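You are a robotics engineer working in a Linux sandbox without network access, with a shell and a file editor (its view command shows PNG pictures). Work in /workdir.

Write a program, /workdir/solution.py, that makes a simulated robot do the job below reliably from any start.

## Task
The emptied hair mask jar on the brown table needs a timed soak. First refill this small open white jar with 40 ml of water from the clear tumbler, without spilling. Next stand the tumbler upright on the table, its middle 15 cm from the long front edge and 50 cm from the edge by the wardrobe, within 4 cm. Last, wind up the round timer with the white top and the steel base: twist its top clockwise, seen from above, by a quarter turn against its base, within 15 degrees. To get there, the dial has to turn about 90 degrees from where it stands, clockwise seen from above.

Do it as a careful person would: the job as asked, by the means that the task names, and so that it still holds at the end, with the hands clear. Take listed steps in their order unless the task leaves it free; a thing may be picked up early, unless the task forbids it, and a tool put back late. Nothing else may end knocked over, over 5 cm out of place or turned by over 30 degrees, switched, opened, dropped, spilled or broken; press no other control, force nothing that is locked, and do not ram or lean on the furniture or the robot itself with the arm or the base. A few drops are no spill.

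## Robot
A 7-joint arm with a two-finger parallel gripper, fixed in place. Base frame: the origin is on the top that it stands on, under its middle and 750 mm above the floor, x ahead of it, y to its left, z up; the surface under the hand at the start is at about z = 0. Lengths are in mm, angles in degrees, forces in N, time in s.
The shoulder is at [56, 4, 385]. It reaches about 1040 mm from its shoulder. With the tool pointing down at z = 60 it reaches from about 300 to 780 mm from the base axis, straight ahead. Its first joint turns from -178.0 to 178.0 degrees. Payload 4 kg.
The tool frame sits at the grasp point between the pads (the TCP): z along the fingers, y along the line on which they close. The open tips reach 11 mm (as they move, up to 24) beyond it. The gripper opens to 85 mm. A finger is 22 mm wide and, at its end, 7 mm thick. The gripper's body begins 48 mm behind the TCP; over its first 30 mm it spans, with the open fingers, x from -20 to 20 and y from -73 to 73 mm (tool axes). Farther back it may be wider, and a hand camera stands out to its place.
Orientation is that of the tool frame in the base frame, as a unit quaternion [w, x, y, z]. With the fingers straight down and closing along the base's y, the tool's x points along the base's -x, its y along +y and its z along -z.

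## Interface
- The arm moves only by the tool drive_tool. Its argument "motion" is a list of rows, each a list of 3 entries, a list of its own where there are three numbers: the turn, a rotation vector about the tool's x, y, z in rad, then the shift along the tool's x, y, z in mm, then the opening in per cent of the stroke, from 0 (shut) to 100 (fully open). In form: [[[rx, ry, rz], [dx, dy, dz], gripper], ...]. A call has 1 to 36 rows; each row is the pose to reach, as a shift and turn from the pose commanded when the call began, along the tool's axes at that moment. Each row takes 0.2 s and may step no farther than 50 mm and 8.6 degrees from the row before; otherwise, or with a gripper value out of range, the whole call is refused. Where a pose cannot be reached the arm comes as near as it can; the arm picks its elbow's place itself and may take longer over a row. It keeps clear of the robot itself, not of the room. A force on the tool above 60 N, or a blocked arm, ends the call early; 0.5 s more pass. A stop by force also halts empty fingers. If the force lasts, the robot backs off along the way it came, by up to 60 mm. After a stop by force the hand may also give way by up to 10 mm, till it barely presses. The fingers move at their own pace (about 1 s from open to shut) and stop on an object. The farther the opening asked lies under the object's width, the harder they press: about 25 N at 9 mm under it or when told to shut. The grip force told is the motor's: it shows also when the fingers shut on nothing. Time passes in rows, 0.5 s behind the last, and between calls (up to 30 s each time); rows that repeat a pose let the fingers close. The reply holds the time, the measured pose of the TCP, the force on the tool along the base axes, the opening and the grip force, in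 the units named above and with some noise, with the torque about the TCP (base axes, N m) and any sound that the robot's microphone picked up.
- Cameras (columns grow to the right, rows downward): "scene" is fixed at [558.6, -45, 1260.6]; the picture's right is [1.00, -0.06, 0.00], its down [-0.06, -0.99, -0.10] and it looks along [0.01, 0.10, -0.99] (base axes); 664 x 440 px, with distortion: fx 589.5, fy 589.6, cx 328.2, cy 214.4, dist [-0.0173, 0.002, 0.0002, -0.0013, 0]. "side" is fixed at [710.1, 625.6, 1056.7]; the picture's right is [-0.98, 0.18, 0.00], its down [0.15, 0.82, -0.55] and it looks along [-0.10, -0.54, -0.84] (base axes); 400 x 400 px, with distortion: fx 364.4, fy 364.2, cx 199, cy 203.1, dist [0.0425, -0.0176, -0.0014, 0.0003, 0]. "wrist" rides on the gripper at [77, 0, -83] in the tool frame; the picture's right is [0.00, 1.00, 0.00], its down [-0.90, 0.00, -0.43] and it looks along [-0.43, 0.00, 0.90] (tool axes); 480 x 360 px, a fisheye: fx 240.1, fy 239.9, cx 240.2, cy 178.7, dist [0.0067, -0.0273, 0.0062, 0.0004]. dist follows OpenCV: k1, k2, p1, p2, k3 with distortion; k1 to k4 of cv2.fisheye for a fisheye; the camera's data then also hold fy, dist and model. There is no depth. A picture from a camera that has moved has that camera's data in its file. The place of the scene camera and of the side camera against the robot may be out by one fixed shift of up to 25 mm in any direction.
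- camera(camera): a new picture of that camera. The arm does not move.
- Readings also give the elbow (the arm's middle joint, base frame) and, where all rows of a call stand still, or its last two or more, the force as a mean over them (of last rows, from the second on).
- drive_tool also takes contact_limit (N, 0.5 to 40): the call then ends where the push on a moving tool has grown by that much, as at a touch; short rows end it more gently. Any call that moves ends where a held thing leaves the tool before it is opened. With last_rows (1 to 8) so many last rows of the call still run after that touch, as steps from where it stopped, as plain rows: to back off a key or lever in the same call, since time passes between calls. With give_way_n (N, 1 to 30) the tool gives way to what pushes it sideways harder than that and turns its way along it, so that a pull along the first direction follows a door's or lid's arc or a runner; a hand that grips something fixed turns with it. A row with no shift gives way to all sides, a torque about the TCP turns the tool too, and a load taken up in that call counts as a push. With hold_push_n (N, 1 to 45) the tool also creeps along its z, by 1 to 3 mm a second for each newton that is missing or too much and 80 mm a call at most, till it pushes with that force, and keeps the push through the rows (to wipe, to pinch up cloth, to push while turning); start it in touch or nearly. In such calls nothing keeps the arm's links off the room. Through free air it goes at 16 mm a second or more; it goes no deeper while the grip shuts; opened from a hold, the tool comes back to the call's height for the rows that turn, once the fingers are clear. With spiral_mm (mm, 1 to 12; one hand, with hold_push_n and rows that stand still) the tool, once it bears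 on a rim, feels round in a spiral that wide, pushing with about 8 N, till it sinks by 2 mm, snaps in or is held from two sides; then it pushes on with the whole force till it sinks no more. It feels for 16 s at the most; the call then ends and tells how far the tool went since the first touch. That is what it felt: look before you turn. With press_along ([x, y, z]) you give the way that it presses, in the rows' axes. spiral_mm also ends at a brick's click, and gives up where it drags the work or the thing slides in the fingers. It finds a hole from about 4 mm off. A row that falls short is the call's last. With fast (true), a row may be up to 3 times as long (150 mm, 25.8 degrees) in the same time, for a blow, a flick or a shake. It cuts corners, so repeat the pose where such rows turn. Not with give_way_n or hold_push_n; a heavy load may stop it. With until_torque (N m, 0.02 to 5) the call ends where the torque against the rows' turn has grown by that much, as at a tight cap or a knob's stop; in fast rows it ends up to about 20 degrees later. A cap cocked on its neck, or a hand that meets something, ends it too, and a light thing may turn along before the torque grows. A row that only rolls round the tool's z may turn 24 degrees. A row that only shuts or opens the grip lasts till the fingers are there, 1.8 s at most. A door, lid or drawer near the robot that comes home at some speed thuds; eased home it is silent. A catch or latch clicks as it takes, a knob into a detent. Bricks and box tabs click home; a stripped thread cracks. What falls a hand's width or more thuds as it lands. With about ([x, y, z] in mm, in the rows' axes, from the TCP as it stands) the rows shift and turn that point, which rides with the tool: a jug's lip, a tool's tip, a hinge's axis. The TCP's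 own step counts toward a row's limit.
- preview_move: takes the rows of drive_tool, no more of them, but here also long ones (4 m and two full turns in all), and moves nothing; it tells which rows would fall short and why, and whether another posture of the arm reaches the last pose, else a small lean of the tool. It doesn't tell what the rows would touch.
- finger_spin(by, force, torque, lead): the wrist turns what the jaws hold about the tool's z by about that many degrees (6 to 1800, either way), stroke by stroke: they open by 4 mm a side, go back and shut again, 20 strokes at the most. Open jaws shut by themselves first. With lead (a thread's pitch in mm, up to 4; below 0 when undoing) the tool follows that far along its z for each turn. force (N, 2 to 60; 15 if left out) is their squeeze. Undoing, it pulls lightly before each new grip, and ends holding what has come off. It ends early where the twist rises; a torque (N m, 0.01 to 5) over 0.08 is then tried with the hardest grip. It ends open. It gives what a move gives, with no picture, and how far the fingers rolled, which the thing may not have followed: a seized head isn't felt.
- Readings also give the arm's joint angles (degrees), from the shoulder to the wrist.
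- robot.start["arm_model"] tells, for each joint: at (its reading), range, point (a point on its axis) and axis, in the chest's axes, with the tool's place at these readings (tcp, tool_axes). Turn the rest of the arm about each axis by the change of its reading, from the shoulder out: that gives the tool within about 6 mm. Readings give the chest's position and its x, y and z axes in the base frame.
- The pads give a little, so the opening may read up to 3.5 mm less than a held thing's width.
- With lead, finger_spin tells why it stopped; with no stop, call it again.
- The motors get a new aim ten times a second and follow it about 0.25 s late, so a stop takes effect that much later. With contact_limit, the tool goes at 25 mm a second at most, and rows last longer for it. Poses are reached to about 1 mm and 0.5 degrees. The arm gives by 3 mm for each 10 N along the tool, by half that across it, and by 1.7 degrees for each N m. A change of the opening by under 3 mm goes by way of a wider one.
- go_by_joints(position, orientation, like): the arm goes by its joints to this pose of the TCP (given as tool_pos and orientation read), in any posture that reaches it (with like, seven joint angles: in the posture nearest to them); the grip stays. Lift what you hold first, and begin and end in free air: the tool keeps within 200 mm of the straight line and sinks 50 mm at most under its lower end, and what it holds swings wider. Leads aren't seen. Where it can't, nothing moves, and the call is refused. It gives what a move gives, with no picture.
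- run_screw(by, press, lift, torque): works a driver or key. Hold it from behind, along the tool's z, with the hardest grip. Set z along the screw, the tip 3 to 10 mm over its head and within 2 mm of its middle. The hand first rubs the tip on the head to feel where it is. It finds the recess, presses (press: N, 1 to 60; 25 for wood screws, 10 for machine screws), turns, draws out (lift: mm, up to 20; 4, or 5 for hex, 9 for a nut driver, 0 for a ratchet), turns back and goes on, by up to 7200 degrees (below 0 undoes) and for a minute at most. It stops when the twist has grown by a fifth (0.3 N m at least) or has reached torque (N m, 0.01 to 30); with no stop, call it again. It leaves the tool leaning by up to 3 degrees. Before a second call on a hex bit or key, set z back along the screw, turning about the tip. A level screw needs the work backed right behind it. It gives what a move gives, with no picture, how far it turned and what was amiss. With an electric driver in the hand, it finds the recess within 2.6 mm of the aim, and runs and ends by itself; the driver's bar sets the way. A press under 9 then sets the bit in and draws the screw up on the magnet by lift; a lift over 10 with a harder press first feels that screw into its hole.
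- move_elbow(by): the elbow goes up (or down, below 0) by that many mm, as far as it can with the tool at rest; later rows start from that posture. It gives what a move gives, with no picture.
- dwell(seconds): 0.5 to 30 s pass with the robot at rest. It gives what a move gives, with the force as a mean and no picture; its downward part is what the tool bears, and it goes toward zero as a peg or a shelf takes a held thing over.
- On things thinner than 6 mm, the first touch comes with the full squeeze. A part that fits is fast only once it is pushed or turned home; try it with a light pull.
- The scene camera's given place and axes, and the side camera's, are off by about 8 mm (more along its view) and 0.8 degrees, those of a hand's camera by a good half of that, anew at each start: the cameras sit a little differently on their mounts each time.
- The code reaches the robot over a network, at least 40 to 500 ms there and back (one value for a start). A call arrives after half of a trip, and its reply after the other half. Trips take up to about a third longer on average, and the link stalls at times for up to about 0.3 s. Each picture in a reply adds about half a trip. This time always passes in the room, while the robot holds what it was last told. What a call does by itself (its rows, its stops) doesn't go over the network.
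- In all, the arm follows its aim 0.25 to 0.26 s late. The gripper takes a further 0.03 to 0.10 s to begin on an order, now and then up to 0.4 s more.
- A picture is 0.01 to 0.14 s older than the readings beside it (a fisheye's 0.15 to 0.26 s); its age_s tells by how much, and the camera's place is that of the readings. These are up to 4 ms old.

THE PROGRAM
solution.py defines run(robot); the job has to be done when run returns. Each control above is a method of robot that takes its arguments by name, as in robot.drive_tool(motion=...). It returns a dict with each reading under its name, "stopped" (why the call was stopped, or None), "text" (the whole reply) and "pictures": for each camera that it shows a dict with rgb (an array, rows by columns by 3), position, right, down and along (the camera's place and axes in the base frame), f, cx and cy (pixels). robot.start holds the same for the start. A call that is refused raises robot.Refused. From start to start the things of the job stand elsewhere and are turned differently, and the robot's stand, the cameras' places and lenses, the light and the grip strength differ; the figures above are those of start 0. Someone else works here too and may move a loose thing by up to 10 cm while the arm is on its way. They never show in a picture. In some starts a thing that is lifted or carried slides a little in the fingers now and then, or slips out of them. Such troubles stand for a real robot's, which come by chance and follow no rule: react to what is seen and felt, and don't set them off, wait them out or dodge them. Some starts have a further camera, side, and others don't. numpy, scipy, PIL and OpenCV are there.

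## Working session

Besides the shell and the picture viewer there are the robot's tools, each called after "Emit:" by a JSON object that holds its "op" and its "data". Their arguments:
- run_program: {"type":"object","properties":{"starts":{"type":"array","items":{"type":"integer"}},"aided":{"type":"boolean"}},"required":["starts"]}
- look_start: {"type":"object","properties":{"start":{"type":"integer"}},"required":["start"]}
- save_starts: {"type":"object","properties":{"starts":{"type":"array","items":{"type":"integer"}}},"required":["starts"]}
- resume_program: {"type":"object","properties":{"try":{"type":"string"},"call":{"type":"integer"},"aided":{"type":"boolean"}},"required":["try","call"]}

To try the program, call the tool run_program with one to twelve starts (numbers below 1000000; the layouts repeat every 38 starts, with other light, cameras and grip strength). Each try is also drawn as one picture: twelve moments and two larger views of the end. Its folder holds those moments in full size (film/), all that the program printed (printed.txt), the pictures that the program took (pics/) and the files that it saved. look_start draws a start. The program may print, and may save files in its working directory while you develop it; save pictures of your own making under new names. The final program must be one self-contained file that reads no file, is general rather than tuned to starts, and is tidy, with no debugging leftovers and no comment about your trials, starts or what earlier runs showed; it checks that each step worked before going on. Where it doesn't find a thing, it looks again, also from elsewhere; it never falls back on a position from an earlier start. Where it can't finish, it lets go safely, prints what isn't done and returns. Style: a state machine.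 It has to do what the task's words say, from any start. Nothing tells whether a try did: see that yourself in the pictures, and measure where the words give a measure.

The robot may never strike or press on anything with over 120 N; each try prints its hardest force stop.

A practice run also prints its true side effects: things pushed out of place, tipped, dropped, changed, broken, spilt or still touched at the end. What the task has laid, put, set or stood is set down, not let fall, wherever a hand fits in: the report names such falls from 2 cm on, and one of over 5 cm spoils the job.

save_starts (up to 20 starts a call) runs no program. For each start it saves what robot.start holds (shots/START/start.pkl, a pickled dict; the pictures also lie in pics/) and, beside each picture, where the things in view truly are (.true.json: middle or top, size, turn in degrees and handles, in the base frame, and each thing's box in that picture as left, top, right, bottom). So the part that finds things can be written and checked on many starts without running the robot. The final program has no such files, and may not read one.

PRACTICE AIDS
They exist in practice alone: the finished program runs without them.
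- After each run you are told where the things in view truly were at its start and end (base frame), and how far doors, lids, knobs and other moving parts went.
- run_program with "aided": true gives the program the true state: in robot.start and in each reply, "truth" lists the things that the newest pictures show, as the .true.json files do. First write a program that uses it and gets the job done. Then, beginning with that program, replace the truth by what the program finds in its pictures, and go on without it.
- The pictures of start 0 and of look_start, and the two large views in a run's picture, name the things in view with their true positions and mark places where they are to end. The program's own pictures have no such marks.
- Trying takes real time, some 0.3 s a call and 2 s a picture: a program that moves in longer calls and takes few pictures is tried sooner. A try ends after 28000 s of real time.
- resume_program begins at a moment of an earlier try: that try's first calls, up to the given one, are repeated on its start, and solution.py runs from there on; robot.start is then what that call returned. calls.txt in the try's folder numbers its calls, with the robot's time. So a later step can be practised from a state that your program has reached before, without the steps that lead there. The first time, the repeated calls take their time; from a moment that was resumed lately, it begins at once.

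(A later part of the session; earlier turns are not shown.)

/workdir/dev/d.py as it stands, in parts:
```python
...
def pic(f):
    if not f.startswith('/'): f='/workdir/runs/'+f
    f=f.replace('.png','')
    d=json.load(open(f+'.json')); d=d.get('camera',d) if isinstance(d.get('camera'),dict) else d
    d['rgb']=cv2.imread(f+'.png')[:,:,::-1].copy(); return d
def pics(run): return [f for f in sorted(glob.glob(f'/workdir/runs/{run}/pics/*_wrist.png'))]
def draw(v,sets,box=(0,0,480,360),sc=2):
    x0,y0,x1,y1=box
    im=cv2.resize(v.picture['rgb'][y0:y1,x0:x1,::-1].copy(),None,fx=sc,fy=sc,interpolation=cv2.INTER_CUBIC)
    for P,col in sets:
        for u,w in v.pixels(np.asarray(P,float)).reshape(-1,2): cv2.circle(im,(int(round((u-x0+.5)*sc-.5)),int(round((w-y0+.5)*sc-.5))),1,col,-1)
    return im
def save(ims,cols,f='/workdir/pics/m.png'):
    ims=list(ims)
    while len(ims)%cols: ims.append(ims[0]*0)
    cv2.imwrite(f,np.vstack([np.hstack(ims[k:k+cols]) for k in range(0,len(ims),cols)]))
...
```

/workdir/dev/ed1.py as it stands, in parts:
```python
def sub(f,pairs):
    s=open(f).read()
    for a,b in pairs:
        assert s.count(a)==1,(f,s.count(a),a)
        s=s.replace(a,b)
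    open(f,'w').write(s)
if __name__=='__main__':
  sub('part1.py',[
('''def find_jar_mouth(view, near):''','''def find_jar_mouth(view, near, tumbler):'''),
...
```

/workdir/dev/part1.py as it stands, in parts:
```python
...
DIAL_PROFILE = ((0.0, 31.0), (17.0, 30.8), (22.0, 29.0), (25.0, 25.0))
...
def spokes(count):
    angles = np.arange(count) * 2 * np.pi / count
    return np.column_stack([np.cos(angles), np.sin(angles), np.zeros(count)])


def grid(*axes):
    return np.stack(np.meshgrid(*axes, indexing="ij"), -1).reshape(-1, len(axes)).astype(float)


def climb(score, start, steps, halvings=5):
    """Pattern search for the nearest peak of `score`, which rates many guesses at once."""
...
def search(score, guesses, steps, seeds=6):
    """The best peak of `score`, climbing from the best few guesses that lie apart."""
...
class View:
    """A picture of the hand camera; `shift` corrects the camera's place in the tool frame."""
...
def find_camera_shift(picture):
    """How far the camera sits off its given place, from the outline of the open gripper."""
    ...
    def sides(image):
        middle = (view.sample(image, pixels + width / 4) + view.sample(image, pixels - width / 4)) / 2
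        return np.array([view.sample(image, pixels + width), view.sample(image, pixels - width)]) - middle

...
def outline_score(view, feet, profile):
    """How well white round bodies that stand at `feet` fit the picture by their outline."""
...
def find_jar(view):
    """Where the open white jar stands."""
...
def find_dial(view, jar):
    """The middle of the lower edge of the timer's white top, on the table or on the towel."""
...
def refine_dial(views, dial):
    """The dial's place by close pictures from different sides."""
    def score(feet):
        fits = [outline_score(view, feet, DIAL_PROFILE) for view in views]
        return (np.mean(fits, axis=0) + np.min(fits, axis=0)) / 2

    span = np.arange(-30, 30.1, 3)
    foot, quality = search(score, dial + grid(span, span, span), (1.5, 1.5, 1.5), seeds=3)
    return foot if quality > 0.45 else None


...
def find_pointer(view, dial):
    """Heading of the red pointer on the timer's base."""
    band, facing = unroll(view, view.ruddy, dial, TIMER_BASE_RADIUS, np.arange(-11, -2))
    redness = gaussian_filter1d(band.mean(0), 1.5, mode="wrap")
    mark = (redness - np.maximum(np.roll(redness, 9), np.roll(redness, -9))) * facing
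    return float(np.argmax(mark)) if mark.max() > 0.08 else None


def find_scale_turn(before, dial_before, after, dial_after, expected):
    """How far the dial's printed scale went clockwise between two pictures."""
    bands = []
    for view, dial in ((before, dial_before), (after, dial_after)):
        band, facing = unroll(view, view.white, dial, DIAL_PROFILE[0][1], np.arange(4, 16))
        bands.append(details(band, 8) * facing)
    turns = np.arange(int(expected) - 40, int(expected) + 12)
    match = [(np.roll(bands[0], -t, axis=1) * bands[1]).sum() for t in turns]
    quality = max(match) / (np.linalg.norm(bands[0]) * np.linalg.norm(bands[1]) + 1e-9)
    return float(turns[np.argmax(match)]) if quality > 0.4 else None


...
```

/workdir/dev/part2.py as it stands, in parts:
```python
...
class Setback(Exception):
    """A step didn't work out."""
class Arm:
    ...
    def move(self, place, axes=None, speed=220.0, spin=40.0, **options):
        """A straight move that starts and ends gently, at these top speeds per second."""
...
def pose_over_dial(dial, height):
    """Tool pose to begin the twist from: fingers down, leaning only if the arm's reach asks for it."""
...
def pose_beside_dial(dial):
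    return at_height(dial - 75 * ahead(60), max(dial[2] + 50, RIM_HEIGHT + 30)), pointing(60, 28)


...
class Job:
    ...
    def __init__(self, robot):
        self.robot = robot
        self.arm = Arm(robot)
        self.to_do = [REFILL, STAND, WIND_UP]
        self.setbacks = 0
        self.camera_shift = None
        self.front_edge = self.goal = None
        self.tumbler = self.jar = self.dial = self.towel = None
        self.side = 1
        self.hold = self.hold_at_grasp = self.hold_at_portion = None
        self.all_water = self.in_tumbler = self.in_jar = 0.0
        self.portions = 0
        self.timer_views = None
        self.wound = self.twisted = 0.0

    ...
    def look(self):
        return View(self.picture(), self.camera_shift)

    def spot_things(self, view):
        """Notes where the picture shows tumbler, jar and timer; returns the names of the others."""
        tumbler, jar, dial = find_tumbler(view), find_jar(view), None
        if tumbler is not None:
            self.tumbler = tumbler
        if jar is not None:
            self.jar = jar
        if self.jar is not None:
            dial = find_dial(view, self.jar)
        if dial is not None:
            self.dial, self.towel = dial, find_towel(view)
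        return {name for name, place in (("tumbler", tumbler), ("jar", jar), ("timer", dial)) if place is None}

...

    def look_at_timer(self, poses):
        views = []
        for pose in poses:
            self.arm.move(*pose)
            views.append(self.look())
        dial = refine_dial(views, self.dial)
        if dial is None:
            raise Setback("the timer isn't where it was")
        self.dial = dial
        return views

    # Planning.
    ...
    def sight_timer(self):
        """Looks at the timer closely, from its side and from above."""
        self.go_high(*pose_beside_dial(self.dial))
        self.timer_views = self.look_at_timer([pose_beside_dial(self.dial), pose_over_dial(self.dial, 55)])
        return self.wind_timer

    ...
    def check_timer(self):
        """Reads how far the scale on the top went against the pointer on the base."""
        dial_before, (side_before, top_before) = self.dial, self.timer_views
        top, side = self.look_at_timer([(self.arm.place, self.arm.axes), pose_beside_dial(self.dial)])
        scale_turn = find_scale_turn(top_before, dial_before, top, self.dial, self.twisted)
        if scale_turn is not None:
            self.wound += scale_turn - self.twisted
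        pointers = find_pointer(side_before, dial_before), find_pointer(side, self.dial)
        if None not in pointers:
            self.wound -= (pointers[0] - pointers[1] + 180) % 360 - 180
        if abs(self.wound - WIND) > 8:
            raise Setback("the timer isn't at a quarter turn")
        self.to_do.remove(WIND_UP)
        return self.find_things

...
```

View /workdir/pics/m.png

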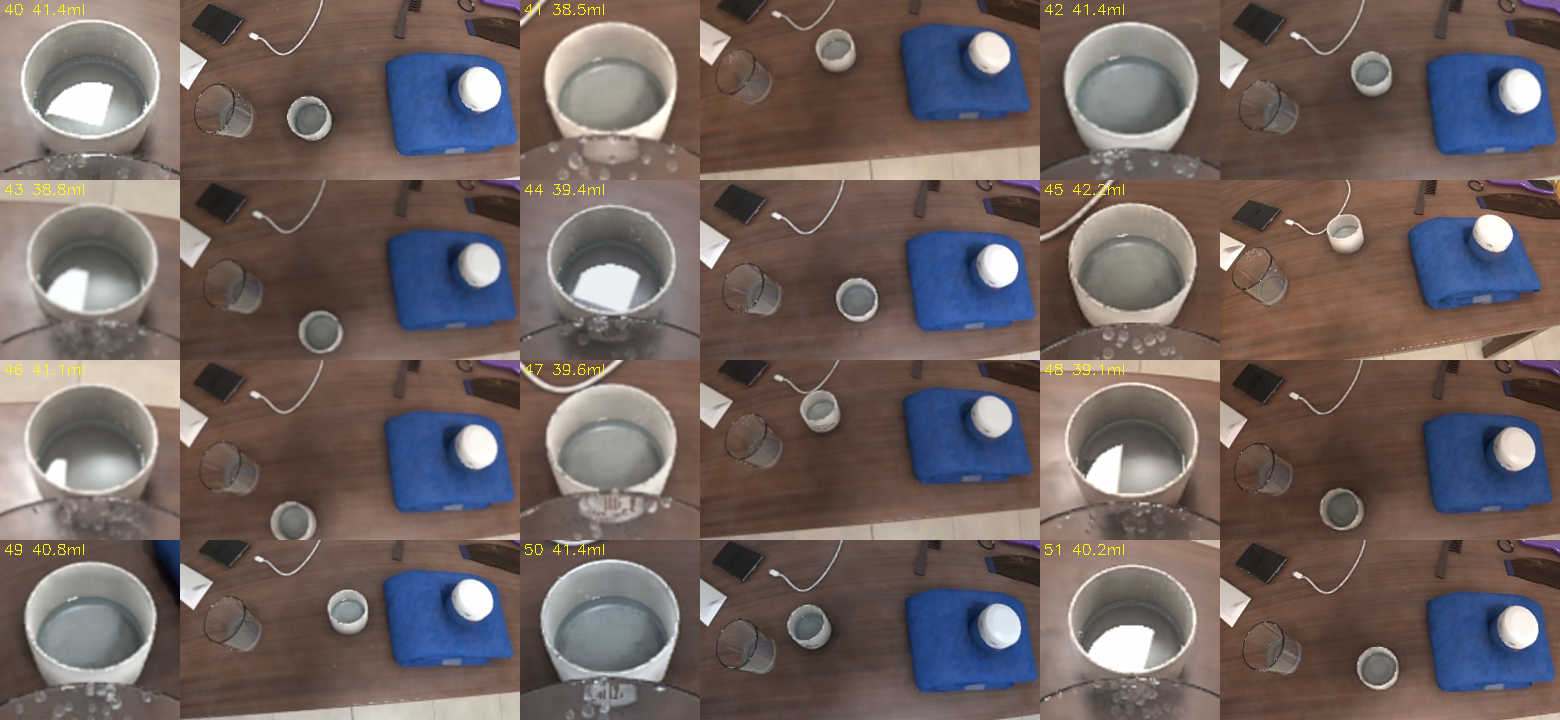

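Emit:
{"op": "run_program", "data": {"starts": [52,53,54,55,56,57,58,59,60,61,62,63]}}

```text
start 52: the program ran to its end; ended at 183 s after 77 calls; force stops 0; side effects: none; picture: runs/014_start52/film.png
truly, at the start (base frame, mm): tumbler middle [452.0, 9.0, 46.0], turned 111.0 degrees; hair mask jar middle [563.0, 36.0, 25.0], turned -85.0 degrees; table front strip top [510.0, -22.0, 0.0], turned 0.0 degrees; dial middle [770.0, -10.0, 103.0], turned to 0.0 degrees (shut 0.0, open 355.0)
truly, at the end (base frame, mm): tumbler middle [385.0, 3.0, 46.0], turned 121.0 degrees; hair mask jar middle [563.0, 36.0, 25.0], turned -85.0 degrees; table front strip top [510.0, -22.0, 0.0], turned 0.0 degrees; dial middle [772.0, -10.0, 103.0], turned to 88.2 degrees (shut 0.0, open 355.0); kitchen timer middle [772.0, -10.0, 72.0], turned -4.0 degrees; folded hand towel middle [770.0, -10.0, 27.0], turned 0.0 degrees
truly, parts that move: dial turns from 0 (shut) to 355 (open) degrees: 0 at the start, 0 to 90.4 on the way, 88.2 at the end; trinket box lid turns from 0 (shut) to 105 (open) degrees: -0 at the start, -0 to -0 on the way, -0 at the end; card wallet flap turns from 0 (shut) to 170 (open) degrees: -0 at the start, -0 to -0 on the way, -0 at the end; sticker booklet cover turns from 0 (shut) to 180 (open) degrees: -0 at the start, -0 to -0 on the way, -0 at the end; radio tuning knob turns from 0 (shut) to 270 (open) degrees: 0 at the start, 0 to 0 on the way, 0 at the end; radio volume knob turns from 0 (shut) to 270 (open) degrees: 0 at the start, 0 to 0 on the way, 0 at the end; orange hair clip jaw turns from 0 (shut) to 26 (open) degrees: -0 at the start, -0 to -0 on the way, -0 at the end; pin box lid turns from 0 (shut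) to 115 (open) degrees: -0 at the start, -0 to -0 on the way, -0 at the end
The jar holds 39 ml; the timer is wound by 88 degrees.
The job is done.

start 53: the program ran to its end; ended at 175 s after 79 calls; force stops 0; side effects: none; picture: runs/014_start53/film.png
truly, at the start (base frame, mm): tumbler middle [471.0, 32.0, 46.0], turned 63.0 degrees; hair mask jar middle [596.0, -57.0, 25.0], turned -97.0 degrees; table front strip top [510.0, -22.0, 0.0], turned 0.0 degrees; dial middle [770.0, -10.0, 103.0], turned to 0.0 degrees (shut 0.0, open 355.0); kitchen timer middle [770.0, -10.0, 72.0], turned 0.0 degrees; folded hand towel middle [770.0, -10.0, 27.0], turned 0.0 degrees
truly, at the end (base frame, mm): tumbler middle [386.0, 5.0, 46.0], turned 47.0 degrees; hair mask jar middle [596.0, -57.0, 25.0], turned -97.0 degrees; table front strip top [510.0, -22.0, 0.0], turned 0.0 degrees; dial middle [770.0, -9.0, 103.0], turned to 91.9 degrees (shut 0.0, open 355.0); kitchen timer middle [770.0, -9.0, 72.0], turned 0.0 degrees; folded hand towel middle [770.0, -10.0, 27.0], turned 0.0 degrees
truly, parts that move: dial turns from 0 (shut) to 355 (open) degrees: 0 at the start, 0 to 94.1 on the way, 91.9 at the end; trinket box lid turns from 0 (shut) to 105 (open) degrees: -0 at the start, -0 to -0 on the way, -0 at the end; card wallet flap turns from 0 (shut) to 170 (open) degrees: -0 at the start, -0 to -0 on the way, -0 at the end; sticker booklet cover turns from 0 (shut) to 180 (open) degrees: -0 at the start, -0 to -0 on the way, -0 at the end; radio tuning knob turns from 0 (shut) to 270 (open) degrees: 0 at the start, 0 to 0 on the way, 0 at the end; radio volume knob turns from 0 (shut) to 270 (open) degrees: 0 at the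 start, 0 to 0 on the way, 0 at the end; orange hair clip jaw turns from 0 (shut) to 26 (open) degrees: -0 at the start, -0 to -0 on the way, -0 at the end; pin box lid turns from 0 (shut) to 115 (open) degrees: -0 at the start, -0 to -0 on the way, -0 at the end
The jar holds 42 ml; the timer is wound by 91 degrees.
The job is done.

start 54: the program ran to its end; ended at 165 s after 79 calls; force stops 0; side effects: none; picture: runs/014_start54/film.png
truly, at the start (base frame, mm): tumbler middle [410.0, 10.0, 46.0], turned -77.0 degrees; hair mask jar middle [522.0, -32.0, 25.0], turned 114.0 degrees; table front strip top [460.0, -22.0, 0.0], turned 0.0 degrees; dial middle [720.0, -10.0, 103.0], turned to 0.0 degrees (shut 0.0, open 355.0); kitchen timer middle [720.0, -10.0, 72.0], turned 0.0 degrees; folded hand towel middle [720.0, -10.0, 27.0], turned 0.0 degrees
truly, at the end (base frame, mm): tumbler middle [336.0, 1.0, 46.0], turned -95.0 degrees; hair mask jar middle [522.0, -32.0, 25.0], turned 114.0 degrees; table front strip top [460.0, -22.0, 0.0], turned 0.0 degrees; dial middle [721.0, -10.0, 103.0], turned to 90.3 degrees (shut 0.0, open 355.0); kitchen timer middle [721.0, -10.0, 72.0], turned -2.0 degrees; folded hand towel middle [720.0, -10.0, 27.0], turned 0.0 degrees
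truly, parts that move: dial turns from 0 (shut) to 355 (open) degrees: 0 at the start, 0 to 92 on the way, 90.3 at the end; card wallet flap turns from 0 (shut) to 170 (open) degrees: -0 at the start, -0 to -0 on the way, -0 at the end; radio tuning knob turns from 0 (shut) to 270 (open) degrees: 0 at the start, 0 to 0 on the way, 0 at the end; radio volume knob turns from 0 (shut) to 270 (open) degrees: 0 at the start, 0 to 0 on the way, 0 at the end; trinket box lid turns from 0 (shut) to 105 (open) degrees: -0 at the start, -0 to -0 on the way, -0 at the end; sticker booklet cover turns from 0 (shut) to 180 (open) degrees: -0 at the start, -0 to -0 on the way, -0 at the end; orange hair clip jaw turns from 0 (shut) to 26 (open) degrees: -0 at the start, -0 to -0 on the way, -0 at the end; right arm of the glasses turns from 0 (shut) to 78 (open) degrees: -0 at the start, -0 to -0 on the way, -0 at the end
The jar holds 40 ml; the timer is wound by 91 degrees.
The job is done.

start 55: the program ran to its end; ended at 175 s after 85 calls; force stops 0; side effects: none; picture: runs/014_start55/film.png
truly, at the start (base frame, mm): tumbler middle [499.0, 98.0, 46.0], turned -166.0 degrees; hair mask jar middle [556.0, -31.0, 25.0], turned -4.0 degrees; table front strip top [510.0, 28.0, 0.0], turned 0.0 degrees; dial middle [770.0, 40.0, 103.0], turned to 0.0 degrees (shut 0.0, open 355.0); charging plug middle [405.0, 224.0, 3.0], turned -129.0 degrees; kitchen timer middle [770.0, 40.0, 72.0], turned 0.0 degrees; phone middle [297.0, 296.0, 5.0], turned -129.0 degrees; charging cable middle [523.0, 401.0, 12.0]; folded hand towel middle [770.0, 40.0, 27.0], turned 0.0 degrees; orange hair clip jaw middle [687.0, 339.0, 8.0], turned to -0.0 degrees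 (shut 0.0, open 26.0); orange hair clip middle [685.0, 338.0, 1.0], turned 29.0 degrees; folded notice middle [206.0, 223.0, 15.0], its own corners [[242.0, 140.0, 0.0], [258.0, 160.0, 57.0], [134.0, 261.0, 57.0], [117.0, 241.0, 0.0]], 53% lying open; dressing comb middle [728.0, 270.0, 3.0], turned 71.0 degrees
truly, at the end (base frame, mm): tumbler middle [382.0, 53.0, 46.0], turned 177.0 degrees; hair mask jar middle [556.0, -31.0, 25.0], turned -4.0 degrees; table front strip top [510.0, 28.0, 0.0], turned 0.0 degrees; dial middle [771.0, 40.0, 103.0], turned to 91.6 degrees (shut 0.0, open 355.0); kitchen timer middle [771.0, 40.0, 72.0], turned -1.0 degrees; folded hand towel middle [770.0, 40.0, 27.0], turned 0.0 degrees
truly, parts that move: dial turns from 0 (shut) to 355 (open) degrees: 0 at the start, 0 to 93.5 on the way, 91.6 at the end; orange hair clip jaw turns from 0 (shut) to 26 (open) degrees: -0 at the start, -0 to -0 on the way, -0 at the end; trinket box lid turns from 0 (shut) to 105 (open) degrees: -0 at the start, -0 to -0 on the way, -0 at the end; card wallet flap turns from 0 (shut) to 170 (open) degrees: -0 at the start, -0 to -0 on the way, -0 at the end; sticker booklet cover turns from 0 (shut) to 180 (open) degrees: -0 at the start, -0 to -0 on the way, -0 at the end; radio tuning knob turns from 0 (shut) to 270 (open) degrees: 0 at the start, 0 to 0 on the way, 0 at the end; radio volume knob turns from 0 (shut) to 270 (open) degrees: 0 at the start, 0 to 0 on the way, 0 at the end; right arm of the glasses turns from 0 (shut) to 78 (open) degrees: -0 at the start, -0 to -0 on the way, -0 at the end
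The jar holds 37 ml; the timer is wound by 92 degrees.
The job is done.

start 56: the program ran to its end; ended at 176 s after 79 calls; force stops 0; side effects: none; picture: runs/014_start56/film.png
truly, at the start (base frame, mm): tumbler middle [470.0, 70.0, 46.0], turned 0.0 degrees; hair mask jar middle [544.0, -38.0, 25.0], turned 57.0 degrees; table front strip top [510.0, -22.0, 0.0], turned 0.0 degrees; dial middle [770.0, -10.0, 103.0], turned to 0.0 degrees (shut 0.0, open 355.0); card wallet flap middle [480.0, 497.0, 119.0], turned to -0.0 degrees (shut 0.0, open 170.0); charging plug middle [405.0, 174.0, 3.0], turned -129.0 degrees; card wallet middle [480.0, 497.0, 112.0], turned 54.0 degrees; charging cable middle [523.0, 351.0, 12.0]; trinket box lid middle [436.0, 543.0, 154.0], turned to -0.0 degrees (shut 0.0, open 105.0); radio tuning knob middle [455.0, 431.0, 27.0], turned to 0.0 degrees (shut 0.0, open 270.0); sticker booklet cover middle [457.0, 529.0, 108.0], turned to -0.0 degrees (shut 0.0, open 180.0); sticker booklet middle [457.0, 529.0, 106.0], turned 54.0 degrees; phone middle [297.0, 246.0, 5.0], turned -129.0 degrees; trinket box middle [436.0, 543.0, 127.0], turned 54.0 degrees; radio volume knob middle [474.0, 457.0, 27.0], turned to 0.0 degrees (shut 0.0, open 270.0); orange hair clip jaw middle [687.0, 289.0, 8.0], turned to -0.0 degrees (shut 0.0, open 26.0)
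truly, at the end (base frame, mm): tumbler middle [388.0, 2.0, 46.0], turned -31.0 degrees; hair mask jar middle [544.0, -38.0, 25.0], turned 57.0 degrees; table front strip top [510.0, -22.0, 0.0], turned 0.0 degrees; dial middle [771.0, -11.0, 103.0], turned to 91.0 degrees (shut 0.0, open 355.0); kitchen timer middle [771.0, -11.0, 72.0], turned -1.0 degrees; folded hand towel middle [770.0, -10.0, 27.0], turned 0.0 degrees
truly, parts that move: dial turns from 0 (shut) to 355 (open) degrees: 0 at the start, 0 to 93 on the way, 91 at the end; card wallet flap turns from 0 (shut) to 170 (open) degrees: -0 at the start, -0 to -0 on the way, -0 at the end; trinket box lid turns from 0 (shut) to 105 (open) degrees: -0 at the start, -0 to -0 on the way, -0 at the end; radio tuning knob turns from 0 (shut) to 270 (open) degrees: 0 at the start, 0 to 0 on the way, 0 at the end; sticker booklet cover turns from 0 (shut) to 180 (open) degrees: -0 at the start, -0 to -0 on the way, -0 at the end; radio volume knob turns from 0 (shut) to 270 (open) degrees: 0 at the start, 0 to 0 on the way, 0 at the end; orange hair clip jaw turns from 0 (shut) to 26 (open) degrees: -0 at the start, -0 to -0 on the way, -0 at the end; pin box lid turns from 0 (shut) to 115 (open) degrees: -0 at the start, -0 to -0 on the way, -0 at the end
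The jar holds 41 ml; the timer is wound by 91 degrees.
The job is done.

start 57: the program ran to its end; ended at 206 s after 105 calls; force stops 0; side effects: none; picture: runs/014_start57/film.png
truly, at the start (base frame, mm): tumbler middle [470.0, 70.0, 46.0], turned 0.0 degrees; hair mask jar middle [518.0, -48.0, 25.0], turned -73.0 degrees; table front strip top [510.0, -22.0, 0.0], turned 0.0 degrees; dial middle [770.0, -10.0, 103.0], turned to 0.0 degrees (shut 0.0, open 355.0); charging plug middle [405.0, 174.0, 3.0], turned -129.0 degrees; kitchen timer middle [770.0, -10.0, 72.0], turned 0.0 degrees
truly, at the end (base frame, mm): tumbler middle [380.0, 5.0, 46.0], turned -33.0 degrees; hair mask jar middle [518.0, -48.0, 25.0], turned -73.0 degrees; table front strip top [510.0, -22.0, 0.0], turned 0.0 degrees; dial middle [767.0, -1.0, 103.0], turned to 84.7 degrees (shut 0.0, open 355.0); kitchen timer middle [767.0, -1.0, 72.0], turned -4.0 degrees; folded hand towel middle [770.0, -10.0, 27.0], turned 0.0 degrees
truly, parts that move: dial turns from 0 (shut) to 355 (open) degrees: 0 at the start, 0 to 89.6 on the way, 84.7 at the end; trinket box lid turns from 0 (shut) to 105 (open) degrees: -0 at the start, -0 to -0 on the way, -0 at the end; card wallet flap turns from 0 (shut) to 170 (open) degrees: -0 at the start, -0 to -0 on the way, -0 at the end; sticker booklet cover turns from 0 (shut) to 180 (open) degrees: -0 at the start, -0 to -0 on the way, -0 at the end; radio tuning knob turns from 0 (shut) to 270 (open) degrees: 0 at the start, 0 to 0 on the way, 0 at the end; radio volume knob turns from 0 (shut) to 270 (open) degrees: 0 at the start, 0 to 0 on the way, 0 at the end; orange hair clip jaw turns from 0 (shut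) to 26 (open) degrees: -0 at the start, -0 to -0 on the way, -0 at the end; right arm of the glasses turns from 0 (shut) to 78 (open) degrees: -0 at the start, -0 to -0 on the way, -0 at the end
check_timer: the timer isn't where it was
The jar holds 38 ml; the timer is wound by 95 degrees.
The job is done.

start 58: the program ran to its end; ended at 155 s after 79 calls; force stops 0; side effects: none; picture: runs/014_start58/film.png
truly, at the start (base frame, mm): tumbler middle [523.0, 113.0, 46.0], turned -70.0 degrees; hair mask jar middle [509.0, -6.0, 25.0], turned 48.0 degrees; table front strip top [510.0, 28.0, 0.0], turned 0.0 degrees; dial middle [770.0, 40.0, 103.0], turned to 0.0 degrees (shut 0.0, open 355.0); charging plug middle [405.0, 224.0, 3.0], turned -129.0 degrees; kitchen timer middle [770.0, 40.0, 72.0], turned 0.0 degrees; phone middle [297.0, 296.0, 5.0], turned -129.0 degrees; folded notice middle [206.0, 223.0, 15.0], its own corners [[242.0, 140.0, 0.0], [258.0, 160.0, 57.0], [134.0, 261.0, 57.0], [117.0, 241.0, 0.0]], 53% lying open
truly, at the end (base frame, mm): tumbler middle [389.0, 52.0, 46.0], turned -96.0 degrees; hair mask jar middle [509.0, -6.0, 25.0], turned 48.0 degrees; table front strip top [510.0, 28.0, 0.0], turned 0.0 degrees; dial middle [772.0, 40.0, 103.0], turned to 89.5 degrees (shut 0.0, open 355.0); kitchen timer middle [772.0, 40.0, 72.0], turned -3.0 degrees; folded hand towel middle [770.0, 40.0, 27.0], turned 0.0 degrees
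truly, parts that move: dial turns from 0 (shut) to 355 (open) degrees: 0 at the start, 0 to 91.2 on the way, 89.5 at the end; trinket box lid turns from 0 (shut) to 105 (open) degrees: -0 at the start, -0 to -0 on the way, -0 at the end; card wallet flap turns from 0 (shut) to 170 (open) degrees: -0 at the start, -0 to -0 on the way, -0 at the end; sticker booklet cover turns from 0 (shut) to 180 (open) degrees: -0 at the start, -0 to -0 on the way, -0 at the end; radio tuning knob turns from 0 (shut) to 270 (open) degrees: 0 at the start, 0 to 0 on the way, 0 at the end; radio volume knob turns from 0 (shut) to 270 (open) degrees: 0 at the start, 0 to 0 on the way, 0 at the end; orange hair clip jaw turns from 0 (shut) to 26 (open) degrees: -0 at the start, -0 to -0 on the way, -0 at the end; right arm of the glasses turns from 0 (shut) to 78 (open) degrees: -0 at the start, -0 to -0 on the way, -0 at the end
The jar holds 40 ml; the timer is wound by 89 degrees.
The job is done.

start 59: the program ran to its end; ended at 188 s after 85 calls; force stops 0; side effects: none; picture: runs/014_start59/film.png
truly, at the start (base frame, mm): tumbler middle [459.0, 33.0, 46.0], turned -54.0 degrees; hair mask jar middle [599.0, -1.0, 25.0], turned -173.0 degrees; table front strip top [510.0, 28.0, 0.0], turned 0.0 degrees; dial middle [770.0, 40.0, 103.0], turned to 0.0 degrees (shut 0.0, open 355.0)
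truly, at the end (base frame, mm): tumbler middle [384.0, 52.0, 46.0], turned -64.0 degrees; hair mask jar middle [599.0, -1.0, 25.0], turned -173.0 degrees; table front strip top [510.0, 28.0, 0.0], turned 0.0 degrees; dial middle [773.0, 40.0, 103.0], turned to 87.0 degrees (shut 0.0, open 355.0); kitchen timer middle [773.0, 40.0, 72.0], turned -5.0 degrees; folded hand towel middle [770.0, 40.0, 27.0], turned 0.0 degrees
truly, parts that move: dial turns from 0 (shut) to 355 (open) degrees: 0 at the start, 0 to 89 on the way, 87 at the end; trinket box lid turns from 0 (shut) to 105 (open) degrees: -0 at the start, -0 to -0 on the way, -0 at the end; card wallet flap turns from 0 (shut) to 170 (open) degrees: -0 at the start, -0 to -0 on the way, -0 at the end; sticker booklet cover turns from 0 (shut) to 180 (open) degrees: -0 at the start, -0 to -0 on the way, -0 at the end; radio tuning knob turns from 0 (shut) to 270 (open) degrees: 0 at the start, 0 to 0 on the way, 0 at the end; radio volume knob turns from 0 (shut) to 270 (open) degrees: 0 at the start, 0 to 0 on the way, 0 at the end; orange hair clip jaw turns from 0 (shut) to 26 (open) degrees: -0 at the start, -0 to -0 on the way, -0 at the end; pin box lid turns from 0 (shut) to 115 (open) degrees: -0 at the start, -0 to -0 on the way, -0 at the end
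The jar holds 39 ml; the timer is wound by 85 degrees.
The job is done.

start 60: the program ran to its end; ended at 175 s after 88 calls; force stops 0; side effects: none; picture: runs/014_start60/film.png
truly, at the start (base frame, mm): tumbler middle [478.0, -50.0, 46.0], turned -65.0 degrees; hair mask jar middle [587.0, 26.0, 25.0], turned -81.0 degrees; table front strip top [510.0, -22.0, 0.0], turned 0.0 degrees; dial middle [770.0, -10.0, 103.0], turned to 0.0 degrees (shut 0.0, open 355.0)
truly, at the end (base frame, mm): tumbler middle [395.0, -4.0, 46.0], turned -64.0 degrees; hair mask jar middle [587.0, 26.0, 25.0], turned -81.0 degrees; table front strip top [510.0, -22.0, 0.0], turned 0.0 degrees; dial middle [770.0, -10.0, 103.0], turned to 92.4 degrees (shut 0.0, open 355.0); kitchen timer middle [770.0, -10.0, 72.0], turned 0.0 degrees; folded hand towel middle [770.0, -10.0, 27.0], turned 0.0 degrees
truly, parts that move: dial turns from 0 (shut) to 355 (open) degrees: 0 at the start, 0 to 94.1 on the way, 92.4 at the end; trinket box lid turns from 0 (shut) to 105 (open) degrees: -0 at the start, -0 to -0 on the way, -0 at the end; card wallet flap turns from 0 (shut) to 170 (open) degrees: -0 at the start, -0 to -0 on the way, -0 at the end; sticker booklet cover turns from 0 (shut) to 180 (open) degrees: -0 at the start, -0 to -0 on the way, -0 at the end; radio tuning knob turns from 0 (shut) to 270 (open) degrees: 0 at the start, 0 to 0 on the way, 0 at the end; radio volume knob turns from 0 (shut) to 270 (open) degrees: 0 at the start, 0 to 0 on the way, 0 at the end; orange hair clip jaw turns from 0 (shut) to 26 (open) degrees: -0 at the start, -0 to -0 on the way, -0 at the end; right arm of the glasses turns from 0 (shut) to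 78 (open) degrees: -0 at the start, -0 to -0 on the way, -0 at the end
The jar holds 38 ml; the timer is wound by 94 degrees.
The job is done.

start 61: the program ran to its end; ended at 156 s after 77 calls; force stops 0; side effects: none; picture: runs/014_start61/film.png
truly, at the start (base frame, mm): tumbler middle [484.0, 34.0, 46.0], turned -66.0 degrees; hair mask jar middle [580.0, 100.0, 25.0], turned 0.0 degrees; table front strip top [510.0, 28.0, 0.0], turned 0.0 degrees; dial middle [770.0, 40.0, 103.0], turned to 0.0 degrees (shut 0.0, open 355.0)
truly, at the end (base frame, mm): tumbler middle [384.0, 54.0, 46.0], turned -47.0 degrees; hair mask jar middle [580.0, 100.0, 25.0], turned 0.0 degrees; table front strip top [510.0, 28.0, 0.0], turned 0.0 degrees; dial middle [772.0, 40.0, 103.0], turned to 89.2 degrees (shut 0.0, open 355.0); kitchen timer middle [772.0, 40.0, 72.0], turned -3.0 degrees; folded hand towel middle [770.0, 40.0, 27.0], turned 0.0 degrees
truly, parts that move: dial turns from 0 (shut) to 355 (open) degrees: 0 at the start, 0 to 90.9 on the way, 89.2 at the end; trinket box lid turns from 0 (shut) to 105 (open) degrees: -0 at the start, -0 to -0 on the way, -0 at the end; card wallet flap turns from 0 (shut) to 170 (open) degrees: -0 at the start, -0 to -0 on the way, -0 at the end; sticker booklet cover turns from 0 (shut) to 180 (open) degrees: -0 at the start, -0 to -0 on the way, -0 at the end; radio tuning knob turns from 0 (shut) to 270 (open) degrees: 0 at the start, 0 to 0 on the way, 0 at the end; radio volume knob turns from 0 (shut) to 270 (open) degrees: 0 at the start, 0 to 0 on the way, 0 at the end; orange hair clip jaw turns from 0 (shut) to 26 (open) degrees: -0 at the start, -0 to -0 on the way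, -0 at the end; pin box lid turns from 0 (shut) to 115 (open) degrees: -0 at the start, -0 to -0 on the way, -0 at the end
The jar holds 40 ml; the timer is wound by 89 degrees.
The job is done.

start 62: the program ran to its end; ended at 162 s after 79 calls; force stops 0; side effects: none; picture: runs/014_start62/film.png
truly, at the start (base frame, mm): tumbler middle [463.0, -25.0, 46.0], turned -19.0 degrees; hair mask jar middle [600.0, -20.0, 25.0], turned 91.0 degrees; table front strip top [510.0, -22.0, 0.0], turned 0.0 degrees; dial middle [770.0, -10.0, 103.0], turned to 0.0 degrees (shut 0.0, open 355.0); kitchen timer middle [770.0, -10.0, 72.0], turned 0.0 degrees
truly, at the end (base frame, mm): tumbler middle [384.0, 0.0, 46.0], turned -29.0 degrees; hair mask jar middle [600.0, -20.0, 25.0], turned 91.0 degrees; table front strip top [510.0, -22.0, 0.0], turned 0.0 degrees; dial middle [770.0, -10.0, 103.0], turned to 89.1 degrees (shut 0.0, open 355.0); kitchen timer middle [770.0, -10.0, 72.0], turned -4.0 degrees; folded hand towel middle [770.0, -10.0, 27.0], turned 0.0 degrees
truly, parts that move: dial turns from 0 (shut) to 355 (open) degrees: 0 at the start, 0 to 90.9 on the way, 89.1 at the end; trinket box lid turns from 0 (shut) to 105 (open) degrees: -0 at the start, -0 to -0 on the way, -0 at the end; card wallet flap turns from 0 (shut) to 170 (open) degrees: -0 at the start, -0 to -0 on the way, -0 at the end; sticker booklet cover turns from 0 (shut) to 180 (open) degrees: -0 at the start, -0 to -0 on the way, -0 at the end; radio tuning knob turns from 0 (shut) to 270 (open) degrees: 0 at the start, 0 to 0 on the way, 0 at the end; radio volume knob turns from 0 (shut) to 270 (open) degrees: 0 at the start, 0 to 0 on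 the way, 0 at the end; orange hair clip jaw turns from 0 (shut) to 26 (open) degrees: -0 at the start, -0 to -0 on the way, -0 at the end; pin box lid turns from 0 (shut) to 115 (open) degrees: -0 at the start, -0 to -0 on the way, -0 at the end
The jar holds 40 ml; the timer is wound by 90 degrees.
The job is done.

start 63: the program ran to its end; ended at 188 s after 85 calls; force stops 0; side effects: none; picture: runs/014_start63/film.png
truly, at the start (base frame, mm): tumbler middle [479.0, -49.0, 46.0], turned -14.0 degrees; hair mask jar middle [576.0, -46.0, 25.0], turned 95.0 degrees; table front strip top [510.0, -22.0, 0.0], turned 0.0 degrees; dial middle [770.0, -10.0, 103.0], turned to 0.0 degrees (shut 0.0, open 355.0)
truly, at the end (base frame, mm): tumbler middle [386.0, 4.0, 46.0], turned -34.0 degrees; hair mask jar middle [576.0, -46.0, 25.0], turned 95.0 degrees; table front strip top [510.0, -22.0, 0.0], turned 0.0 degrees; dial middle [772.0, -9.0, 103.0], turned to 87.9 degrees (shut 0.0, open 355.0); kitchen timer middle [772.0, -9.0, 72.0], turned -4.0 degrees; folded hand towel middle [770.0, -10.0, 27.0], turned 0.0 degrees
truly, parts that move: dial turns from 0 (shut) to 355 (open) degrees: 0 at the start, 0 to 89.8 on the way, 87.9 at the end; trinket box lid turns from 0 (shut) to 105 (open) degrees: -0 at the start, -0 to -0 on the way, -0 at the end; card wallet flap turns from 0 (shut) to 170 (open) degrees: -0 at the start, -0 to -0 on the way, -0 at the end; sticker booklet cover turns from 0 (shut) to 180 (open) degrees: -0 at the start, -0 to -0 on the way, -0 at the end; radio tuning knob turns from 0 (shut) to 270 (open) degrees: 0 at the start, 0 to 0 on the way, 0 at the end; radio volume knob turns from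 0 (shut) to 270 (open) degrees: 0 at the start, 0 to 0 on the way, 0 at the end; orange hair clip jaw turns from 0 (shut) to 26 (open) degrees: -0 at the start, -0 to -0 on the way, -0 at the end; pin box lid turns from 0 (shut) to 115 (open) degrees: -0 at the start, -0 to -0 on the way, -0 at the end
The jar holds 39 ml; the timer is wound by 87 degrees.
The job is done.
```

```bash
cd /workdir/dev; cat > c11.py <<'E'
from d import *
exec(open('part2.py').read())
P=pics('014_start57'); sh=find_camera_shift(pic(P[2])); print(sh)
V=[View(pic(f),sh) for f in P[-11:]]; ims=[]
T=np.array([770,-10,91.]); T2=np.array([767,-1,91.])
for i,v in enumerate(V):
    s=lambda f:outline_score(v,f,DIAL_PROFILE)
    print(i,P[-11+i][-13:-10],v.tool,'at truth',s(np.array([T,T2])),'climb',climb(s,T,(1.5,1.5,0)),'find',find_dial(v,np.array([518,-48,0.])) if v.tool[2]>200 else '')
    ims.append(draw(v,[(T+31*spokes(24),(0,0,255))],(60,0,420,270),sc=1))
save(ims,4)
E
python c11.py
```

```text
[-5.75 -3.81 -2.5 ]
0 078 [ 589.54 -138.24  289.79] at truth [0.39 0.84] climb (array([768.97,  -0.44,  91.  ]), 0.8825218081474304) find [762.34  -4.62 102.25]
1 083 [725.64 -67.91 152.81] at truth [0.32 0.28] climb (array([771.59,  -4.56,  91.  ]), 0.782751202583313) find 
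2 086 [764.75  -3.3  156.69] at truth [0.22 0.21] climb (array([772.53,  -5.22,  91.  ]), 0.866224467754364) find 
3 097 [773.59  -6.37 139.3 ] at truth [0.28 0.13] climb (array([773.19,  -5.88,  91.  ]), 0.8948723077774048) find 
4 101 [735.71 -67.01 143.55] at truth [0.15 0.32] climb (array([771.22,   2.47,  91.  ]), 0.7634106278419495) find 
5 105 [ 540.86 -233.17  261.7 ] at truth [0.2 0.4] climb (array([771.69,  10.25,  91.  ]), 0.84001225233078) find [759.44  -2.38 105.12]
6 110 [722.27 -65.37 157.15] at truth [0.16 0.35] climb (array([771.31,   2.66,  91.  ]), 0.78554767370224) find 
7 113 [760.07  -0.23 161.1 ] at truth [0.07 0.26] climb (array([771.88,   1.53,  91.  ]), 0.8975957632064819) find 
8 124 [771.72   5.6  140.49] at truth [0.07 0.19] climb (array([769.72,   3.88,  91.  ]), 0.8743997812271118) find 
9 127 [734.68 -60.3  143.66] at truth [0.12 0.29] climb (array([768.59,   4.44,  91.  ]), 0.7676443457603455) find 
10 131 [ 541.15 -232.16  262.12] at truth [0.16 0.33] climb (array([769.25,  12.41,  91.  ]), 0.8430713415145874) find [757.84   0.25 104.78]
```

View /workdir/pics/m.png

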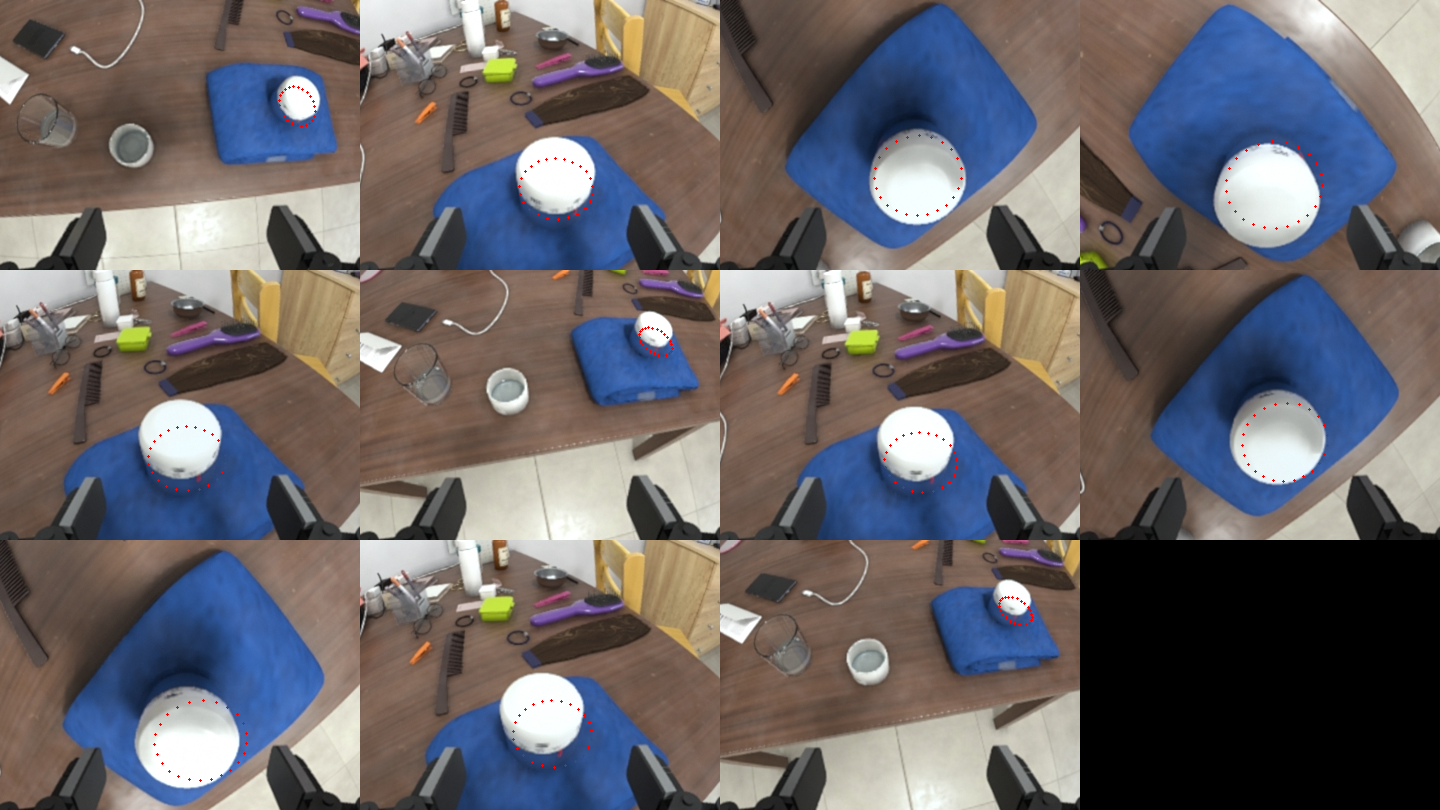

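```bash
cd /workdir/dev; cat > c12.py <<'E'
from d import *
from multiprocessing import Pool
END=dict(zip(range(40,64),[91.9,94.6,92.1,89.5,90.3,91.7,91.9,91.2,90.3,90.4,91.7,89.8,88.2,91.9,90.3,91.6,91.0,87.7,89.5,87.0,92.4,89.2,89.1,87.9]))
span=np.arange(-30,30.1,3)
def joint(views,dial):
    def score(feet):
        fits=[outline_score(v,feet,DIAL_PROFILE) for v in views]; return (np.mean(fits,0)+np.min(fits,0))/2
    return search(score,dial+grid(span,span,span),(1.5,)*3,seeds=3)
def single(v,dial): return search(lambda f:outline_score(v,f,DIAL_PROFILE),dial+grid(span,span,[0]),(1.5,1.5,0),seeds=3)
def one(d):
    run=d.split('/')[-1]; n=int(run[9:]); P=pics(run); sh=find_camera_shift(pic(P[2]))
    if n==57: P=P[:-5]
    o,s0,t0,t1,s1=[View(pic(f),sh) for f in P[-6:-1]]
    dial=find_dial(o,find_jar(o)); a,qa=joint([s0,t0],dial); b,qb=joint([t1,s1],a)
    S=[single(v,a) for v in(s0,t0,t1,s1)]
    def w(D):
        sc=find_scale_turn(t0,D[1],t1,D[2],94); p=find_pointer(s0,D[0]),find_pointer(s1,D[3])
        return sc,None if None in p else p[0]-p[1]
    return n,round(qa,2),round(qb,2),round(min(s[1] for s in S),2),w([a,a,b,b]),w([s[0] for s in S]),END[n]+1
if __name__=='__main__':
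    R=sorted(Pool().map(one,glob.glob('/workdir/runs/01[34]_start*')))
    for r in R: print(*r)
    for k in(4,5): e=np.array([(r[k][0] or 94)-(r[k][1] or 0)-r[6] for r in R]); print(e.mean().round(1),e.std().round(1),abs(e).max().round(1))
E
python c12.py
```

```text
40 0.88 0.8 0.87 (94.0, 2.0) (94.0, 1.0) 92.9
41 0.85 0.74 0.83 (93.0, -1.0) (93.0, -3.0) 95.6
42 0.87 0.84 0.87 (93.0, 0.0) (93.0, -1.0) 93.1
43 0.84 0.79 0.83 (95.0, 4.0) (94.0, 3.0) 90.5
44 0.88 0.84 0.88 (93.0, 3.0) (94.0, 3.0) 91.3
45 0.88 0.88 0.88 (94.0, 1.0) (94.0, 1.0) 92.7
46 0.85 0.83 0.85 (93.0, 2.0) (94.0, 0.0) 92.9
47 0.86 0.85 0.85 (94.0, 3.0) (94.0, 2.0) 92.2
48 0.88 0.81 0.89 (94.0, 5.0) (94.0, 2.0) 91.3
49 0.88 0.88 0.89 (93.0, 3.0) (94.0, 2.0) 91.4
50 0.89 0.86 0.89 (92.0, 1.0) (92.0, 0.0) 92.7
51 0.89 0.89 0.89 (92.0, 3.0) (93.0, 3.0) 90.8
52 0.83 0.8 0.83 (93.0, 5.0) (93.0, 4.0) 89.2
53 0.84 0.82 0.84 (93.0, 2.0) (93.0, 0.0) 92.9
54 0.87 0.88 0.87 (93.0, 2.0) (94.0, 2.0) 91.3
55 0.89 0.9 0.89 (93.0, 1.0) (93.0, 0.0) 92.6
56 0.84 0.83 0.83 (93.0, 2.0) (93.0, 1.0) 92.0
57 0.8 0.39 0.79 (92.0, None) (92.0, 4.0) 88.7
58 0.87 0.87 0.87 (93.0, 4.0) (93.0, 3.0) 90.5
59 0.87 0.83 0.87 (92.0, 7.0) (93.0, 5.0) 88.0
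60 0.91 0.9 0.91 (95.0, 1.0) (95.0, 0.0) 93.4
61 0.9 0.84 0.9 (95.0, 6.0) (94.0, 3.0) 90.2
62 0.87 0.86 0.87 (94.0, 4.0) (94.0, 4.0) 90.1
63 0.89 0.84 0.88 (93.0, 6.0) (93.0, 4.0) 88.9
-0.9 1.2 3.3
0.2 0.6 1.6
```

```bash
cd /workdir/dev; cp ../solution.py solution_v1.py; python - <<'E'
from ed1 import sub
sub('part1.py',[('''    """The dial's place by close pictures from different sides."""
''','''    """The dial's place by close pictures; it takes two, from different sides, to tell its height."""
'''),('''    foot, quality = search(score, dial + grid(span, span, span), (1.5, 1.5, 1.5), seeds=3)
''','''    heights, height_step = (span, 1.5) if len(views) > 1 else ([0], 0)
    foot, quality = search(score, dial + grid(span, span, heights), (1.5, 1.5, height_step), seeds=3)
'''),('''def find_scale_turn(before, dial_before, after, dial_after, expected):
    """How far the dial's printed scale went clockwise between two pictures."""
    bands = []
    for view, dial in ((before, dial_before), (after, dial_after)):
''','''def find_scale_turn(before, after, expected):
    """How far the dial's printed scale went clockwise between two sightings (view, dial)."""
    bands = []
    for view, dial in (before, after):
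''')])
sub('part2.py',[('''    def look_at_timer(self, poses):
        views = []
        for pose in poses:
            self.arm.move(*pose)
            views.append(self.look())
        dial = refine_dial(views, self.dial)
        if dial is None:
            raise Setback("the timer isn't where it was")
        self.dial = dial
        return views
''','''    def dial_in(self, *views):
        dial = refine_dial(views, self.dial)
        if dial is None:
            raise Setback("the timer isn't where it was")
        return dial
'''),('''    def spot_things(self, view):''','''    def look_from(self, pose):
        self.arm.move(*pose)
        return self.look()

    def spot_things(self, view):'''),
("        self.timer_views = None\n","        self.timer_sightings = None\n"),
('''        self.timer_views = self.look_at_timer([pose_beside_dial(self.dial), pose_over_dial(self.dial, 55)])
''','''        side, top = self.look(), self.look_from(pose_over_dial(self.dial, 55))
        self.dial = self.dial_in(side, top)
        self.timer_sightings = [(view, self.dial_in(view)) for view in (side, top)]
'''),
('''        dial_before, (side_before, top_before) = self.dial, self.timer_views
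        top, side = self.look_at_timer([(self.arm.place, self.arm.axes), pose_beside_dial(self.dial)])
        scale_turn = find_scale_turn(top_before, dial_before, top, self.dial, self.twisted)
''','''        top, side = self.look(), self.look_from(pose_beside_dial(self.dial))
        side_before, top_before = self.timer_sightings
        side_after, top_after = [(view, self.dial_in(view)) for view in (side, top)]
        scale_turn = find_scale_turn(top_before, top_after, self.twisted)
'''),
("        pointers = find_pointer(side_before, dial_before), find_pointer(side, self.dial)\n","        pointers = find_pointer(*side_before), find_pointer(*side_after)\n")])
E
cat part1.py part2.py > ../solution.py; cd ..; grep -n "look_at_timer\|timer_views" solution.py; python -c "import solution"
```

```text
(no output)
```

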